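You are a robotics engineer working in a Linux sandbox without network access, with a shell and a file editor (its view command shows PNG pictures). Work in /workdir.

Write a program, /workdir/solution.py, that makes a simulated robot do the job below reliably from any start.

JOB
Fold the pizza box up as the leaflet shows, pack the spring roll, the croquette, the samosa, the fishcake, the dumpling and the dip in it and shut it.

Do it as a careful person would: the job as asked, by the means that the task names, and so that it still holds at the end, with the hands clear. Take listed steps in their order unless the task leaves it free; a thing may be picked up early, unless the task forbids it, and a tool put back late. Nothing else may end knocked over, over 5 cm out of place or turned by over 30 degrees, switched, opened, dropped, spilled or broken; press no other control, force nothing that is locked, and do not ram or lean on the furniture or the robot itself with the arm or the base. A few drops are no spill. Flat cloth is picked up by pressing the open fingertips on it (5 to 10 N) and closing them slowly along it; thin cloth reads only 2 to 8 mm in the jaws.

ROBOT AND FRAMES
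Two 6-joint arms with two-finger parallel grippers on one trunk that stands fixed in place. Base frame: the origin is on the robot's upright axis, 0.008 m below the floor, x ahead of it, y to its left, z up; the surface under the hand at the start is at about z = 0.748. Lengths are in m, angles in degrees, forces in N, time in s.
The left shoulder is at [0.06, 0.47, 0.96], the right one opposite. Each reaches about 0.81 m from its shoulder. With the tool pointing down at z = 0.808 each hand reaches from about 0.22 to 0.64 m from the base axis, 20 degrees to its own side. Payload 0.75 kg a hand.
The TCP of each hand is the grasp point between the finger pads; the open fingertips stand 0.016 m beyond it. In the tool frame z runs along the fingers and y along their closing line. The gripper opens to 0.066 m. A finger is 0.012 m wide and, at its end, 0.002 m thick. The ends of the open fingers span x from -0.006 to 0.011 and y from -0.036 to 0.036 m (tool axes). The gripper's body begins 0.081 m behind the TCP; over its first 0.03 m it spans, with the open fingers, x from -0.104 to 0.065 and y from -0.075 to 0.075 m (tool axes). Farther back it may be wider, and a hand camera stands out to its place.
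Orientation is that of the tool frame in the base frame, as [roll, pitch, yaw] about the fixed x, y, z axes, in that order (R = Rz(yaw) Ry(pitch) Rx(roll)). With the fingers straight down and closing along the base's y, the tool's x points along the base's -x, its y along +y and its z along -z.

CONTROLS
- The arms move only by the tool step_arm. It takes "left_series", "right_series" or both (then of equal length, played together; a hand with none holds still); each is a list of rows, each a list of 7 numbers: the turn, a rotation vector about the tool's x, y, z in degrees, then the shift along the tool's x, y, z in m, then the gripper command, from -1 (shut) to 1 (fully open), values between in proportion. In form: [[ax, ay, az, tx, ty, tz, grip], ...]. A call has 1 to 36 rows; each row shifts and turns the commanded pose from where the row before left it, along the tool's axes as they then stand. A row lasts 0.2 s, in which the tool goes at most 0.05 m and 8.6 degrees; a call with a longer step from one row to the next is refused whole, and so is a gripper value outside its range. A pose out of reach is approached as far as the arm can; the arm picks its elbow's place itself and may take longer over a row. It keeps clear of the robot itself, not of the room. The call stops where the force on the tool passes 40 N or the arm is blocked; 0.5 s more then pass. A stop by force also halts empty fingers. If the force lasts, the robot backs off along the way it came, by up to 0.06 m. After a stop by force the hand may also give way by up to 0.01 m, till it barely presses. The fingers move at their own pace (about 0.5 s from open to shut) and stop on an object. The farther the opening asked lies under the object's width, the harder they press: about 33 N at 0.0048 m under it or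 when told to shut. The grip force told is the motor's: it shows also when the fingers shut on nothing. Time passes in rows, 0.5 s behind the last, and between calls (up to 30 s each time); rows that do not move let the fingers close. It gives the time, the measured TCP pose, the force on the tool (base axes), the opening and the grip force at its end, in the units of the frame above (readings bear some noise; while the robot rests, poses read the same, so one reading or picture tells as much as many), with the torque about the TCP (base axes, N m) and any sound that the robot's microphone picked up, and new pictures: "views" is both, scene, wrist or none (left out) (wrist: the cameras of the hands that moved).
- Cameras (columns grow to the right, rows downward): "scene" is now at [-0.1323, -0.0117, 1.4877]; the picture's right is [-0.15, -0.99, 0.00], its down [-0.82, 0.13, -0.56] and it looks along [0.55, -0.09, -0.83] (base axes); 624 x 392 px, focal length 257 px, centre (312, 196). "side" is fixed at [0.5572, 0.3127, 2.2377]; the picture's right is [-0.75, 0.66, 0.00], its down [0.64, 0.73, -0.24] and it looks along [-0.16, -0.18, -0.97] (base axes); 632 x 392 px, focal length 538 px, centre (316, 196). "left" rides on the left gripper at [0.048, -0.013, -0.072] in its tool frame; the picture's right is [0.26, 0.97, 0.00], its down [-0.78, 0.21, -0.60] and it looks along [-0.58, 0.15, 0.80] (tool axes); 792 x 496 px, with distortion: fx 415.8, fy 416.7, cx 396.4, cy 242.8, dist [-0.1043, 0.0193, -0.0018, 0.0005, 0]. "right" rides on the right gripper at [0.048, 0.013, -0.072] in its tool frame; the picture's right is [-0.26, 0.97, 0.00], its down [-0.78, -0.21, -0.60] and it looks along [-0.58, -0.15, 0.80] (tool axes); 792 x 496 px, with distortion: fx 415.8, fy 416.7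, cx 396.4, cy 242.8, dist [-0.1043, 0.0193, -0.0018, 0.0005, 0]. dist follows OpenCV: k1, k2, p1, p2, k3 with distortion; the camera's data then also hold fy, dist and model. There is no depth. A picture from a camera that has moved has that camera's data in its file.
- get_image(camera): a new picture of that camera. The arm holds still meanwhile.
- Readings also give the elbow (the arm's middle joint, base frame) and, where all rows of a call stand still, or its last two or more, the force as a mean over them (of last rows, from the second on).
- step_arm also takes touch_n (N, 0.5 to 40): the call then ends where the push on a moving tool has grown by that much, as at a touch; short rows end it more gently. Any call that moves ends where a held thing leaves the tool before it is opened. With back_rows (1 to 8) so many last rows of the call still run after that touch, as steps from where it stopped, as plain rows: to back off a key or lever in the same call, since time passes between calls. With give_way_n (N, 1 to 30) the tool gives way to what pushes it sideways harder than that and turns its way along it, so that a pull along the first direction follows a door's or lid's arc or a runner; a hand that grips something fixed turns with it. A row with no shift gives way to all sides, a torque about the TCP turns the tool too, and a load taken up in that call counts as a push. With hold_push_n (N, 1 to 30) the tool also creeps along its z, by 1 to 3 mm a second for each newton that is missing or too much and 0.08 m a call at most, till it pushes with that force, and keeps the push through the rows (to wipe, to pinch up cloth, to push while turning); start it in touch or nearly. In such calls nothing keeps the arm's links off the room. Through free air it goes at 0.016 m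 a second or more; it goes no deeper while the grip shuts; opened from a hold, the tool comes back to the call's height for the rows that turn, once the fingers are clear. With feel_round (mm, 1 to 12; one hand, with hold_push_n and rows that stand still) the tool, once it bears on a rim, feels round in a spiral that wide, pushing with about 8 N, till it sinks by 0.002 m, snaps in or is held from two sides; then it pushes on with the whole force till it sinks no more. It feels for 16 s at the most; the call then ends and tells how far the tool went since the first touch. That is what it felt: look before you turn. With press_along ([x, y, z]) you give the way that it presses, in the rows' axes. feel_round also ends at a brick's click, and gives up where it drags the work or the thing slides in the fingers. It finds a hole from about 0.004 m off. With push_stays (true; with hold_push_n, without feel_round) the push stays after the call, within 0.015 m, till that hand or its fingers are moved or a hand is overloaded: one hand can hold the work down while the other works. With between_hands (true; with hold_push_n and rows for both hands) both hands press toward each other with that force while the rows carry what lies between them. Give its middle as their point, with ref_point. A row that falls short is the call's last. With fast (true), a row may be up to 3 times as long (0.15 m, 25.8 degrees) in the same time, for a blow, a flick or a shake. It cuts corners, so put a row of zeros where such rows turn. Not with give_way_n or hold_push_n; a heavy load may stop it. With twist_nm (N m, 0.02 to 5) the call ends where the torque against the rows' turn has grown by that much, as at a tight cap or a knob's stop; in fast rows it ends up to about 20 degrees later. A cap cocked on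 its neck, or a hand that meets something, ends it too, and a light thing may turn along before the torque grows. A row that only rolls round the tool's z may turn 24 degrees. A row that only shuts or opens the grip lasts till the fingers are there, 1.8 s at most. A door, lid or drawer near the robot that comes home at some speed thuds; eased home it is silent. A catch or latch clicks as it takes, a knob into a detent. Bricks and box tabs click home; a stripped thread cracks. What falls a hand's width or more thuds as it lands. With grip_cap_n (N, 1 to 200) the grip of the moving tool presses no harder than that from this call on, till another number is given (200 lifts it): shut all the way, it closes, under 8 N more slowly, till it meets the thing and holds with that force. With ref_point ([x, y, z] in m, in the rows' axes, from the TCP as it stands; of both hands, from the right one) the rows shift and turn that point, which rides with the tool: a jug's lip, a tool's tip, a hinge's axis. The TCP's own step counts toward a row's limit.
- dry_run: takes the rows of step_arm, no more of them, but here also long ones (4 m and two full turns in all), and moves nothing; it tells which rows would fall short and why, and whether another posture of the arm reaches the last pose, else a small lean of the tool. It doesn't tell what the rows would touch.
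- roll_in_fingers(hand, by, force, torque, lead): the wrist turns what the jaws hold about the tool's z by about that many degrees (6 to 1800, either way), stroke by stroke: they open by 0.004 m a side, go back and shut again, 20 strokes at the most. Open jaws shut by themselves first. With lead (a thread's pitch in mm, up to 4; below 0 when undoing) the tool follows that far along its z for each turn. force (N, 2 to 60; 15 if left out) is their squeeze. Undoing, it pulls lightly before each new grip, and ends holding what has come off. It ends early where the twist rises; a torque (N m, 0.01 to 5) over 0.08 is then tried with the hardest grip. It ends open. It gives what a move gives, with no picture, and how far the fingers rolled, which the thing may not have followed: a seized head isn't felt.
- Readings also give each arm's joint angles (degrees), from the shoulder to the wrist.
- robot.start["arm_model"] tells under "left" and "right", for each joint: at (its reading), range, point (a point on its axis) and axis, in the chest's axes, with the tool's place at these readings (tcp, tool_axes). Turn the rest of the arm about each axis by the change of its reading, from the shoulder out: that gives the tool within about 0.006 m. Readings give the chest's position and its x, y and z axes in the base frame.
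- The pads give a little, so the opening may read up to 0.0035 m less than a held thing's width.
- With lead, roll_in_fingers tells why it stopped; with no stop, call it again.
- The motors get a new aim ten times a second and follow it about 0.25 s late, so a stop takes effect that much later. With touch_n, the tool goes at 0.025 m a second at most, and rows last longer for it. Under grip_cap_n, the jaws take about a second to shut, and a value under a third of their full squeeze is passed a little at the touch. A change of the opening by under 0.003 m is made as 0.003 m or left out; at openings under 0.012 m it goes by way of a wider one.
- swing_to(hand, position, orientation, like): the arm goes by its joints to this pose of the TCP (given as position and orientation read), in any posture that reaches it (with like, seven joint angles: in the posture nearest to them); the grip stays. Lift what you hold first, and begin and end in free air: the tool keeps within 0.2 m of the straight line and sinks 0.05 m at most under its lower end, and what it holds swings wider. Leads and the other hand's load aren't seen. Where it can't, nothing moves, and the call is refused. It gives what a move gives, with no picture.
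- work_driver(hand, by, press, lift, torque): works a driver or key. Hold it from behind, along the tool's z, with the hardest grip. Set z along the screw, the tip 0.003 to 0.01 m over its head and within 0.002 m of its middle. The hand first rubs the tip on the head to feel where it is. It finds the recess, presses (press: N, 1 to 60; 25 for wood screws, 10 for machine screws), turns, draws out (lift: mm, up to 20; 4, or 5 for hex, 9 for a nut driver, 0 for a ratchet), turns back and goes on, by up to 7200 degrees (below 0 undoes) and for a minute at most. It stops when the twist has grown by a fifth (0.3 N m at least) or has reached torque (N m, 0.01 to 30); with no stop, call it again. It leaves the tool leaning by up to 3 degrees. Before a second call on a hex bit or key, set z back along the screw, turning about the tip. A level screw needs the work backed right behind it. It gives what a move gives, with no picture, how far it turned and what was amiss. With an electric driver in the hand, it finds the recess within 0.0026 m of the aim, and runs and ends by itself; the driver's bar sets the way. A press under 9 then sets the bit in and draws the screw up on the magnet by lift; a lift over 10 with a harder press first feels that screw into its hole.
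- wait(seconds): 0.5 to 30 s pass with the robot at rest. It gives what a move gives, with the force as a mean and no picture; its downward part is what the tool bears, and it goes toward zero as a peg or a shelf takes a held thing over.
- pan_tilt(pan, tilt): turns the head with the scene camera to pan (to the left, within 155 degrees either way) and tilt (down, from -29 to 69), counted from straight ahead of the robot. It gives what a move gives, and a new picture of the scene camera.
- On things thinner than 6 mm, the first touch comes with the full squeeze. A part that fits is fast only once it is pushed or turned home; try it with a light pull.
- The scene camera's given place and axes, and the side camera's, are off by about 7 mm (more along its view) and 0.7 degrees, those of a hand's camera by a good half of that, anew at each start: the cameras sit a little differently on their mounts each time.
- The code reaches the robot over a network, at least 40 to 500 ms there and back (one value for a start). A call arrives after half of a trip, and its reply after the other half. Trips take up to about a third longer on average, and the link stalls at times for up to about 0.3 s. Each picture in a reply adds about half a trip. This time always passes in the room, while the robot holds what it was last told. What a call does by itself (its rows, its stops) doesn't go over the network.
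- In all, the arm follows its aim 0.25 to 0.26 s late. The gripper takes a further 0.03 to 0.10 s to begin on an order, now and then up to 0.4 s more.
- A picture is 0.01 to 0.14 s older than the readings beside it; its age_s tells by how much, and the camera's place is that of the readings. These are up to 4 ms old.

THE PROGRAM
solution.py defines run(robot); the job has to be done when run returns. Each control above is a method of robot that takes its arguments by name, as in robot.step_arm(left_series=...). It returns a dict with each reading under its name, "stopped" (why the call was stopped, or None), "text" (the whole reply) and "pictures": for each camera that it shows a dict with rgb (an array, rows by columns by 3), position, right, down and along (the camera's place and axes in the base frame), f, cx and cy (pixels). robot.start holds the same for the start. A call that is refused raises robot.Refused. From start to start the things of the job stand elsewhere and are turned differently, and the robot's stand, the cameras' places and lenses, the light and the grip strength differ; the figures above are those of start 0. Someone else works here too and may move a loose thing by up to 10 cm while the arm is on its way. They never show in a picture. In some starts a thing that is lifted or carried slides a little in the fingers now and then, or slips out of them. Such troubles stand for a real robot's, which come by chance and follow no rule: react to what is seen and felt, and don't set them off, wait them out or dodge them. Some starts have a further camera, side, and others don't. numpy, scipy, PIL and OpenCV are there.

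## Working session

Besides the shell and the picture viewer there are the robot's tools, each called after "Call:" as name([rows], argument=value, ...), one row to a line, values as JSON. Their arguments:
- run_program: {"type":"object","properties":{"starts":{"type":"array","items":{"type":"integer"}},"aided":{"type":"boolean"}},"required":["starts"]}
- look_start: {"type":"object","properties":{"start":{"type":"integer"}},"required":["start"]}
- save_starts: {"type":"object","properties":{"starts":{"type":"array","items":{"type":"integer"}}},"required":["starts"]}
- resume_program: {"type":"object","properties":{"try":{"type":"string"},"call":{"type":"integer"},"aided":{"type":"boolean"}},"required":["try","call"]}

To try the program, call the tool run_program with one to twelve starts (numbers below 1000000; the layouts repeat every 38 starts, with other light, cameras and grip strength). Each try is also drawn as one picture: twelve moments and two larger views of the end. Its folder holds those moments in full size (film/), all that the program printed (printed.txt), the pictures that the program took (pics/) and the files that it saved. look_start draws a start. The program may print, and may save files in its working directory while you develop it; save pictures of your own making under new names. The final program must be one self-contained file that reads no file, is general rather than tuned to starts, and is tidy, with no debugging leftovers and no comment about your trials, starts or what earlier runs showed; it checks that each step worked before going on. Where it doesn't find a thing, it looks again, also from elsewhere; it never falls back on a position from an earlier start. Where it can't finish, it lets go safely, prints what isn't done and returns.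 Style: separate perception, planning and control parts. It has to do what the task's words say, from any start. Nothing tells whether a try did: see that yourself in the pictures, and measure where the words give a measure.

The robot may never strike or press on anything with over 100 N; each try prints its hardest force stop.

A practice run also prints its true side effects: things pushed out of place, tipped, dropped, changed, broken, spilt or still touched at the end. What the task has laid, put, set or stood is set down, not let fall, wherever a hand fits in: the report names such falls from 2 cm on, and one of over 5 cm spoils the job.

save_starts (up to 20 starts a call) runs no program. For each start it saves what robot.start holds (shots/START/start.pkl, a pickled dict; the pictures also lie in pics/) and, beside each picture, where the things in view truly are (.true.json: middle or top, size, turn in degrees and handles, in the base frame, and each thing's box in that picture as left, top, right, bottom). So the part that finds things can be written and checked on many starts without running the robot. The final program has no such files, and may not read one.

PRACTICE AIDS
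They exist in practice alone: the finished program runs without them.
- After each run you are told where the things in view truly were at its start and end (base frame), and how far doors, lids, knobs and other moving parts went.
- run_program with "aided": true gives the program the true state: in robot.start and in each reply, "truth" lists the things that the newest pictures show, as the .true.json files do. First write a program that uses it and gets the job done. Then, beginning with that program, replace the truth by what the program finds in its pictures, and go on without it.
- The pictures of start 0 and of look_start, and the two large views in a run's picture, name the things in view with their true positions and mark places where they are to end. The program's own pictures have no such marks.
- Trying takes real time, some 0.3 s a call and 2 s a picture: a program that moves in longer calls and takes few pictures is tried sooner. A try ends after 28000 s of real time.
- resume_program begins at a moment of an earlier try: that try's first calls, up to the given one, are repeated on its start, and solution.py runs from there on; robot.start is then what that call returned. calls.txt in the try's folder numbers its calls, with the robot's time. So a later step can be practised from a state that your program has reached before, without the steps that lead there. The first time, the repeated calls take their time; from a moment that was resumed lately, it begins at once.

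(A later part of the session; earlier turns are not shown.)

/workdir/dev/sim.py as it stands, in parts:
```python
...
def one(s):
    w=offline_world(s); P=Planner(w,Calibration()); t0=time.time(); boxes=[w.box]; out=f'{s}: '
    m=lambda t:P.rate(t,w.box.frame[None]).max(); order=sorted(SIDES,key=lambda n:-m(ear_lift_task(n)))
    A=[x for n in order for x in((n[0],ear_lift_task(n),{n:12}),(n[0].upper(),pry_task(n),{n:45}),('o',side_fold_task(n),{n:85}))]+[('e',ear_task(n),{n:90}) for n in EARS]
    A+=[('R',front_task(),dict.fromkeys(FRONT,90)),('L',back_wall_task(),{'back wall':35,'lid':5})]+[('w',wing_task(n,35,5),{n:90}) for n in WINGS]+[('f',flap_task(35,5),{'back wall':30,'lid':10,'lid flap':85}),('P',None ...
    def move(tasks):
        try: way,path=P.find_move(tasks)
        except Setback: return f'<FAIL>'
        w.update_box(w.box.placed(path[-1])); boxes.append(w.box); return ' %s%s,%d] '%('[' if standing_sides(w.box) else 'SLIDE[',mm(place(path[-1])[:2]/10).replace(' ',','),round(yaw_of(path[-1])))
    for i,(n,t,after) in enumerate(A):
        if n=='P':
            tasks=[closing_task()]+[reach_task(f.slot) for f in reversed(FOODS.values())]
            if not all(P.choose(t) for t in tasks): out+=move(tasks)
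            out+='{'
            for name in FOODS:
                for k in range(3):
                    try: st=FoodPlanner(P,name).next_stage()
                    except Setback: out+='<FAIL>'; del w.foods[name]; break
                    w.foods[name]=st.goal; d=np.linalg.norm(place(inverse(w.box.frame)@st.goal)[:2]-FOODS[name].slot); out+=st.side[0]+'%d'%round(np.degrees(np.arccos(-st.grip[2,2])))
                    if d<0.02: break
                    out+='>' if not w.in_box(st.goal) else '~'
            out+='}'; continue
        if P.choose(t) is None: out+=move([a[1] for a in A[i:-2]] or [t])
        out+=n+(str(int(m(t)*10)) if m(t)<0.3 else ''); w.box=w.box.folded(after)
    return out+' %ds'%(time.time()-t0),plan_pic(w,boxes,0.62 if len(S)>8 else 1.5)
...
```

```bash
cd /workdir && sed -i "s/'lid flap':85/'lid flap':75/" dev/sim.py && cat dev/lib.py && cat dev/dry.py && (OMP_NUM_THREADS=1 timeout 570 python3 dev/sim.py > /tmp/sim.txt 2>&1; cat /tmp/sim.txt)
```

```text
import pickle,json,glob,sys,time,os
for f in sorted(glob.glob('/workdir/src/[a-y]_*.py')): exec(compile(open(f).read(),f,'exec'))
np.set_printoptions(precision=3,suppress=True,linewidth=200)
def things(s):
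    T={}
    for f in glob.glob(f'/workdir/shots/{s}/pics/*.true.json'):
        for t in json.load(open(f))['things']: T[t['name']]=t
    return T
def overlay(view,world,eye=None,names=PARTS,scale=1.0):
    eye=view.eye if eye is None else eye; im=np.clip(view.colour[...,::-1]*view.calibration.gains[view.camera][::-1]*190,0,255).astype(np.uint8).copy(); im[view.hidden,0]=110
    e=match_edges(view,eye,world,names,0.002,3); uv=view.project(moved(part_frames(world)[e.parts],e.points),eye); im=cv2.resize(im,None,fx=scale,fy=scale,interpolation=cv2.INTER_AREA)
    for p,w in zip((uv+0.5)*scale-0.5,e.weights): cv2.circle(im,np.int32(p*16).tolist(),20,(0,0,255) if w==0 else (0,255,0) if w==1 else (255,255,0),-1,16,4)
    return im
def sheet(ims,cols,out='/tmp/m.png',labels=None):
    h=max(i.shape[0] for i in ims);w=max(i.shape[1] for i in ims); S=np.zeros((h*((len(ims)+cols-1)//cols),w*cols,3),np.uint8)
    for k,i in enumerate(ims):
        S[k//cols*h:,k%cols*w:][:i.shape[0],:i.shape[1]]=i
        if labels: cv2.putText(S,str(labels[k]),(k%cols*w+3,k//cols*h+14),0,0.5,(0,255,255),1,16)
    cv2.imwrite(out,S)
exec(compile(open('/workdir/src/z_dev.py').read(),'/workdir/src/z_dev.py','exec'))
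def rundir(n): return sorted(glob.glob(f'/workdir/runs/{n}*'))[0] if '_' not in str(n) else '/workdir/runs/%s_start%s'%tuple(n.split('_'))
def revive(d,l,cal):
    v=View.__new__(View); v.camera=l['camera']; v.calibration=cal; v.picture=l['picture']|{'rgb':cv2.imread(d+'/'+l['picture']['file'])[...,::-1]}; v.joints=l['joints']; v.gaps=l['gaps']; v.hidden=v.robot_mask()
    colour=cv2.GaussianBlur(v.picture["rgb"].astype(np.float32),(0,0),1.0)+3; v.colour=colour/np.percentile(colour[...,0][~v.hidden],80); return v
def offline_world(s):
    f,b,l,m,foods=pickle.load(open('/workdir/dev/worlds.pkl','rb'))[s]; w=World(Box(f),b,l); w.table_map=m; w.foods=foods; return w
def plan_pic(w,boxes,k=0.75):
    im=np.uint8(np.dstack([w.table_map[0]>0,w.table_map[1]>0,w.table_map[0]>0])*200).copy(); P=lambda F,o:[np.int32(TABLE_GRID.cells(apply(F,at_height(o,0)))[:,::-1])]
    im[:45]//=2; cv2.fillPoly(im,P(w.board,BOARD_OUTLINE),(150,80,30)); cv2.fillPoly(im,P(w.leaflet,rectangle(.0965,.21)+(.0965,0)),(0,200,255))
    for n,F in w.foods.items(): cv2.fillPoly(im,P(F,FOODS[n].outline),(255,255,255))
    for b,c in zip(boxes,[(0,0,0),(0,0,255),(255,0,0),(255,0,255),(0,120,0),(0,120,120)]*3):
        for n,F in zip(PANELS,b.frames): cv2.polylines(im,P(F,PANELS[n].outline),True,c)
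    return cv2.resize(im[::-1,::-1][30:,40:340],None,fx=k,fy=k,interpolation=cv2.INTER_AREA)
src=open('/workdir/solution.py').read(); exec(compile(src,'solution.py','exec'))
class Fake:
    Refused=KeyError; start={}; T={}; k=0; t=0
    def n(s): return s.k
    def __getattr__(s,n):
        if n.startswith('__'): raise AttributeError(n)
        def f(**k):
            s.k+=1; r=dict(job.rig.reply); r['stopped']=None; r.pop('heard',None); r['clock']+=k.get('seconds',0)+0.8+0.2*len(k.get('left_series',k.get('right_series',[])))
            for h,a in job.arms.items():
                P=forward(h,a.goal)@inverse(TIP); r[h+'_position']=place(P); r[h+'_orientation']=Rotation.from_matrix(P[:3,:3]).as_euler('xyz',degrees=True); r[h+'_finger_force']=9; r[h+'_finger_gap']=max(a.gap_asked,getattr(s,'_w',0.002) if False else WIDTH[0])
            return r
        return f
WIDTH=[0.002]
LOG=Fake(); _,job=load(RESUME)
def look(b,arm,ranges=None,*a,**k):
    if sys._getframe(1).f_code.co_name=='pry_once':
        for n in [sys._getframe(1).f_locals['name']]: b.expect({n:b.box.angles[n]+21})
    b.seen_at=b.rig.reply
Bench.look=look
def sight_food(b,a,n): WIDTH[0]=width_of(n)-0.003; return True
Bench.glance=lambda *a:0
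_sb=push_lid_over
def push_lid_over(*a): WIDTH[0]=0.002; _sb(*a)
def checkpoint(n,s): print('ck',n,round(s.rig.reply['clock']))
if len(sys.argv)>1: exec(open(sys.argv[1]).read())
t=time.time(); main(job); print('dry ok',LOG.k,round(time.time()-t,1))
```

```bash
cd /workdir && sed -i "s/R=Pool(2).map(one,S,1); print('\\\\n'.join(r\[0\] for r in R));/R=[r for r in Pool(2).imap(one,S) if not print(r[0],flush=True)];/" dev/sim.py && tail -2 dev/sim.py && (OMP_NUM_THREADS=1 nohup python3 dev/sim.py > /tmp/sim.txt 2>&1 &) ; cat runs/079*/out.txt | tail -60 | cut -c1-220
```

```text
if __name__=='__main__':
    S=[int(a) for a in sys.argv[1:]] or range(38); R=[r for r in Pool(2).imap(one,S) if not print(r[0],flush=True)]; sheet([r[1] for r in R],8 if len(S)>8 else 3,labels=S)
[642] look 0 box 388 217 y-2.7 err 5 -1 2 -0.7 t0
[656] look 1 box 393 218 y-3.5 err 6 0 2 -0.5 t0
[656] ready l[lf,0,0,1,0.025] r[ns,0.05,35,-1]
[664] snap 388 216 741 y-4 t0 fw89 wt90 iw89 l7 lf126 ns89 nfe90 fwg91 F-3,4,3 g1.9
[671] look 2 box 393 218 y-3.9 err 5 1 2 -0.9 t0 bw=30 l=10/6 lf=75/75
[671] CK 6 t=1157 real=120
[674] MOVE l[ns,0,0,1] to 388 50 -8
[681] look 3 box 392 216 y-3.5 err 5 0 2 -0.5 t0
[695] look 4 box 388 49 y-7.5 err 4 -2 2 -0.5 t0
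[695] CK 7 t=1202 real=161
[701] look 5 box 391 48 y-7.4 err 7 -3 2 -0.4 t0
[701] ready l[0,0] r[0,0]
[709] snap 383 46 741 y-7 t0 fw89 wt90 bw49 l8 nbe93 nwg93 fbe93 fwg91 F2,-1,-4 g0.0
[713] snap 384 51 749 y-8 t4 fw89 wt90 bw67 l9 nbe93 fs89 fbe93 fwg91 F1,0,-5 g0.0
[716] snap 385 51 753 y-9 t6 fw90 wt90 bw67 l7 ns90 nbe93 fs89 fbe93 F0,2,2 g15.6
[719] snap 386 52 761 y-9 t10 fw90 wt90 bw77 l7 ns90 nbe93 fs89 fbe93 F0,2,2 g32.3
[722] snap 383 47 741 y-7 t0 fw90 wt90 bw87 l10 nbe93 nwg93 fbe93 fwg91 F0,1,3 g49.4
[725] snap 383 48 741 y-7 t0 fw90 wt90 bw88 l11 nbe93 nwg93 fbe93 fwg91 F-3,1,2 g66.1
[728] snap 383 48 741 y-7 t0 fw90 wt90 bw91 l25 nbe93 nwg93 fbe93 fwg91 F0,5,-2 g66.1
[731] snap 383 47 741 y-7 t0 fw90 wt90 bw91 l62 lf75 nbe93 fbe93 fwg91 F0,3,-2 g65.7
[732] pusher lag 6
[739] look 6 box 389 45 y-7.5 err 6 -3 2 -0.5 t0 l=63/64
[744] snap 383 49 741 y-8 t0 fw89 wt90 bw91 l64 lf78 nbe93 fbe93 fwg91 F2,2,0 g61.6
[747] snap 381 47 741 y-8 t0 fw89 wt90 bw91 l74 lf75 nbe93 fbe93 fwg91 F0,0,1 g61.6
[750] snap 382 50 741 y-7 t0 fw89 wt90 bw90 l77 lf94 nbe93 fbe93 fwg91 F2,1,0 g35.7
[753] snap 383 51 741 y-7 t0 fw89 wt90 iw89 bw90 l83 lf98 nbe93 fbe93 F0,-1,3 g30.4
[756] snap 380 42 741 y-8 t0 fw89 wt90 iw89 bw87 l84 lf92 nbe93 fbe93 F-3,-4,2 g60.4
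[759] snap 380 42 741 y-8 t0 fw89 wt90 iw89 bw88 l92 lf88 nbe92 fbe92 F0,1,3 g60.4
[764] snap 380 42 741 y-8 t0 fw89 wt90 iw89 bw88 l94 lf86 nbe91 fbe92 F-1,-1,10 g60.8
[773] look 7 box 387 40 y-8.0 err 7 -2 2 -0.0 t0 bw=90/88 l=89
[773] CK 14 t=1324 real=307
[779] look 8 box 385 39 y-8.2 err 5 -3 2 -0.2 t0 bw=89 l=89/94
[782] snap 380 42 741 y-8 t0 fw89 wt90 iw89 l94 lf86 ns90 nwg93 fwg91 F-6,-9,-3 g66.1
[786] snap 380 42 741 y-8 t0 fw89 wt90 iw89 l94 lf86 ns90 nwg93 fwg91 F-6,-9,-2 g66.1
[792] look 9 box 385 37 y-8.2 err 5 -5 2 -0.2 t0 bw=88 l=95/94
[795] snap 380 42 741 y-8 t0 fw89 wt90 iw89 l94 lf86 ns90 nwg93 fwg91 F4,7,0 g66.1
[799] snap 380 42 741 y-8 t0 fw89 wt90 iw89 l94 lf86 ns90 nwg93 fwg91 F4,6,0 g66.1
[799] CK end t=1395 real=353
```

```bash
cd /workdir && cat runs/071*/out.txt | tail -32 | cut -c1-220; cat runs/078*/out.txt | tail -32 | cut -c1-220; cat dev/ims.py dev/lk.py dev/fl.py dev/cl.py
```

```text
[861] pick lag -1 1 -1
[862]    dip 603 -181 765 y-92 t0 in hand -2 6 -8 g63.1 f0.0
[865]    dip 603 -181 765 y-92 t0 in hand 0 7 -9 g38.4 f5.0
[871] look 3 box 388 52 y-7.5 err 5 -1 2 -0.5 t0
[876] place lag -2 1 0
[877]    dip 337 14 758 y-70 t0 in hand -1 5 -6 g38.4 f5.6
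[882] foods 14 dip:5,0
[882] CK 13 t=1552 real=272
[888] look 4 box 390 50 y-7.1 err 7 -3 2 -0.1 t0
[888] ready l[0,0] r[0,0]
[900] snap 383 52 741 y-7 t0 fw89 wt90 bw52 l6 nbe93 nwg88 fbe93 fwg79 F-2,0,2 g0.0
[904] snap 383 52 741 y-7 t0 fw89 wt90 bw73 l8 nbe93 nwg88 fbe93 fwg79 F1,0,-4 g0.0
[907] snap 384 53 745 y-7 t2 fw90 wt90 bw76 l5 nbe93 nwg88 fbe93 fwg79 F-1,2,1 g15.6
[910] snap 383 52 741 y-7 t0 fw90 wt90 bw88 l5 nbe93 nwg88 fbe93 fwg79 F0,0,2 g32.3
[913] snap 383 51 741 y-7 t0 fw90 wt90 bw91 l8 nbe93 nwg88 fbe93 fwg79 F0,0,1 g49.4
[916] snap 383 51 741 y-7 t0 fw90 wt90 bw89 l10 nbe93 nwg88 fbe93 fwg79 F-2,2,3 g66.1
[919] snap 383 51 741 y-7 t0 fw90 wt90 bw91 l26 nbe93 nwg88 fbe93 fwg79 F0,3,-3 g65.7
[922] snap 394 44 741 y-10 t0 fw90 wt90 bw91 l40 nbe107 nwg88 fbe107 fwg79 F-4,15,12 g65.7
[930] look 5 box 402 32 y-10.1 err 8 -2 2 -0.1 t0 bw=93/91 l=89/34 !lf=86/110 !nbe=91/110 !fbe=94/110
[934] snap 394 34 741 y-10 t0 fw89 wt90 iw89 bw91 l40 lf129 nbe102 fbe101 F-6,-6,0 g61.9
[937] snap 394 34 741 y-10 t0 fw89 wt90 iw89 bw91 l40 lf87 nbe101 fbe101 F0,1,2 g62.3
[940] snap 394 34 741 y-10 t0 fw89 wt90 iw89 bw91 l40 lf87 nbe101 fbe101 F2,3,0 g36.5
[943] snap 394 34 741 y-10 t0 fw89 wt90 iw89 bw91 l40 lf87 nbe101 fbe101 F0,1,2 g30.4
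[946] snap 394 34 741 y-10 t0 fw89 wt90 iw89 bw91 l40 lf98 nbe101 fbe101 F-4,-5,1 g60.4
[949] snap 394 34 741 y-10 t0 fw89 wt90 iw89 bw91 l40 nbe101 nwg88 fbe101 F1,0,2 g60.4
[954] snap 394 34 741 y-10 t0 fw89 wt90 iw89 bw91 l40 nbe101 nwg88 fbe101 F0,1,3 g60.4
[963] look 6 FAIL the back wall was not seen clearly box 402 32 y-10.1 err 10 -1 2 -1.1 t0 bw=90/41 l=90/19 !lf=90/83 !fwg=90/78
[967] look 7 FAIL the back wall was not seen clearly box 402 32 y-10.1 err 10 -1 2 -1.1 t0 bw=90/41 l=90/19
[971] look 8 FAIL the box was not seen clearly box 402 32 y-10.1 err 10 -1 2 -1.1 t0 bw=90/41 l=90
[975] look 9 FAIL the box was not seen clearly box 402 32 y-10.1 err 10 -1 2 -1.1 t0 bw=90/41 l=90
[975] EXC [('steps', 2370), ('shut_box', 2269), ('look', 1733), ('track_box', 893)] Setback('the box was not seen clearly')
[975] CK end t=1745 real=559
[823] foods 1 dip-15:none
[830] foods 2 dip78:7,-12
[830] stage dip right tilt 15 merit 0.39 610 -194 752 -> 353 10 745
[833] foods 3 dip76:5,-3
[838] pick lag 0 0 -2
[843]    dip 601 -182 766 y-90 t0 in hand -1 7 -7 g38.8 f5.3
[847] place lag 2 0 2 g38.8
[852] foods 4 dip91:6,0
[856] look 0 box 395 52 y-6.9 err 5 -1 2 0.1 t0
[856] CK 13 t=1439 real=49
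[862] look 1 box 396 51 y-6.6 err 6 -2 2 0.4 t0
[862] ready l[0,0] r[0,0]
[871] snap 389 52 741 y-7 t0 fw89 wt90 iw89 bw51 l8 nbe93 fbe93 fwg91 F4,-1,-3 g0.0
[875] snap 390 52 741 y-7 t0 fw90 wt90 iw89 bw72 l10 nbe93 fbe93 fwg91 F-1,1,-2 g0.0
[878] snap 390 53 744 y-7 t1 fw90 wt90 iw89 bw78 l7 nbe93 fbe93 fwg91 F-2,2,0 g15.6
[881] snap 391 52 741 y-7 t0 fw89 wt90 iw89 bw89 l8 nbe93 fbe93 fwg91 F1,0,1 g32.7
[884] snap 391 51 741 y-7 t0 fw90 wt90 iw89 bw90 l11 nbe93 fbe93 fwg91 F0,0,1 g49.4
[887] snap 391 51 741 y-7 t0 fw90 wt90 iw89 bw89 l11 nbe93 fbe93 fwg91 F-3,0,3 g66.1
[890] snap 391 51 741 y-7 t0 fw90 wt90 iw89 bw91 l25 nbe93 fbe93 fwg91 F0,4,-3 g65.7
[893] snap 391 50 741 y-7 t0 fw90 wt90 iw89 bw91 l63 lf86 nbe93 fbe93 F0,4,-1 g66.1
[894] pusher lag 5
[901] look 2 box 397 49 y-7.5 err 5 -2 2 -0.5 t0 l=64/65
[908] snap 392 51 741 y-7 t0 fw89 wt90 iw89 bw91 l65 lf86 nbe93 fbe93 F0,-2,1 g61.9
[911] snap 392 51 741 y-7 t0 fw89 wt90 iw89 bw91 l73 lf86 nbe93 fbe93 F1,1,2 g61.9
[914] snap 391 51 741 y-7 t0 fw89 wt90 iw89 bw89 l77 lf101 nbe93 fbe93 F3,2,0 g36.5
[917] snap 392 51 741 y-7 t0 fw89 wt90 iw89 bw89 l83 lf110 nbe93 fbe93 F0,0,3 g28.9
[920] snap 392 51 741 y-7 t0 fw89 wt90 iw89 bw90 l81 lf95 nbe93 fbe93 F-3,-4,1 g59.7
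[923] snap 392 51 741 y-7 t0 fw89 wt90 iw89 bw91 l88 lf92 nbe93 fbe93 F1,1,2 g59.7
[928] snap 392 51 741 y-7 t0 fw89 wt90 iw89 bw90 l92 lf88 nbe92 fbe92 F1,0,7 g60.0
[937] look 3 box 398 48 y-7.4 err 6 -3 2 -0.4 t0 bw=89/87 l=87
[937] CK 14 t=1565 real=200
[937] CK end t=1565 real=200
exec(open('/workdir/dev/lib.py').read())
# ims.py RUN scale cols call[:x0,y0,x1,y1]...
d=rundir(sys.argv[1]); sc=float(sys.argv[2]); ims=[]; labels=[]
for a in sys.argv[4:]:
    n,_,crop=a.partition(':')
    for f in sorted(glob.glob(d+'/c%04d_*.jpg'%int(n))):
        im=cv2.imread(f)
        if crop: x0,y0,x1,y1=map(int,crop.split(',')); im=im[y0:y1,x0:x1]
        k=min(792*sc/im.shape[1],496*sc/im.shape[0]); ims.append(cv2.resize(im,None,fx=k,fy=k,interpolation=cv2.INTER_AREA if k<1 else cv2.INTER_CUBIC)); labels.append(os.path.basename(f)[1:-4])
if os.path.exists('/tmp/m.png'): os.remove('/tmp/m.png')
sheet(ims,int(sys.argv[3]),labels=labels)
exec(open('/workdir/dev/lib.py').read())
d=rundir(sys.argv[1]); cal,w,looks=load(d+'/looks.pkl'); ims=[]; sc=float(sys.argv[2])
for i in sys.argv[3:]:
    i,_,c=i.partition(':'); l=looks[int(i)]; w.box=Box(*(l['result'] or (l['frame'],l['angles'])))
    ims+=[overlay(revive(d,v,cal),w,names=PANELS,scale=sc) for k,v in enumerate(l['views']) if not c or str(k) in c]
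sheet(ims,min(3,len(ims)))
exec(open('/workdir/dev/lib.py').read())
d=rundir(sys.argv[1]); cal,w,looks=load(d+'/looks.pkl'); F=load(d+'/flooks.pkl'); ims=[]; sc=float(sys.argv[2])
for i in sys.argv[3:]:
    l=F[int(i)]
    for v in l['views'][-6:]:
        v=revive(d,v,cal); im=v.picture['rgb'][...,::-1].copy(); im[v.hidden,0]=90
        for n,f in l['result'].items(): cv2.polylines(im,[np.int32(v.project(apply(f,at_height(FOODS[n].outline,FOODS[n].height*FOODS[n].widest)),v.eye))],True,(0,255,0),2)
        ims.append(cv2.resize(im,None,fx=sc,fy=sc,interpolation=cv2.INTER_AREA))
sheet(ims,min(int(1400/(792*sc)),len(ims)))
exec(open('/workdir/dev/lib.py').read())
d=rundir(sys.argv[1]); L=pickle.load(open(d+'/log.pkl','rb')); cal,w,looks=load(d+'/looks.pkl'); n0=load(d+'/ck_end.pkl')[0]-len(L)+1; a,b=int(sys.argv[2]),int(sys.argv[3])
for i in range(a,b+1):
    n,k,r=L[i-n0]
    if n!='step_arm': continue
    F=([l['result'][0] for l in looks if l['n']<=i and l['result']] or [looks[0]['frame']])[-1]
    for h in HANDS:
        if h+'_series' in k:
            R=np.array(k[h+'_series']); q=read_joints(r,h); H=inverse(F)@forward(h,q+cal.offsets[h]); g=r[h+'_finger_gap']; T=apply(H,[(0,g/2,0),(0,-g/2,0)])*1e3
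            print(i,h[0],len(R),'%.0f,%.0f,%.1f|%.0f,%.0f,%.1f'%tuple(T.ravel()),'F%d,%d,%d'%tuple(r[h+'_wrist_force']),'g%.1f/%.0f f%.0f'%(g*1e3,(R[-1,6]+1)*33,r[h+'_finger_force']),*(q.round().astype(int) if i==a or len(sys.argv)>4 else ()),(r['stopped'] or '')[:40])
```

```bash
cd /workdir && rm -f /tmp/m.png && python3 dev/lk.py 078 0.55 3 && cp /tmp/m.png /tmp/a.png && python3 dev/lk.py 079 0.55 7 && python3 -c "
import cv2,numpy as np
cv2.imwrite('/tmp/m.png',np.vstack([cv2.imread('/tmp/a.png'),cv2.imread('/tmp/m.png')]))"; cat /tmp/sim.txt
```

```text
(no output)
```

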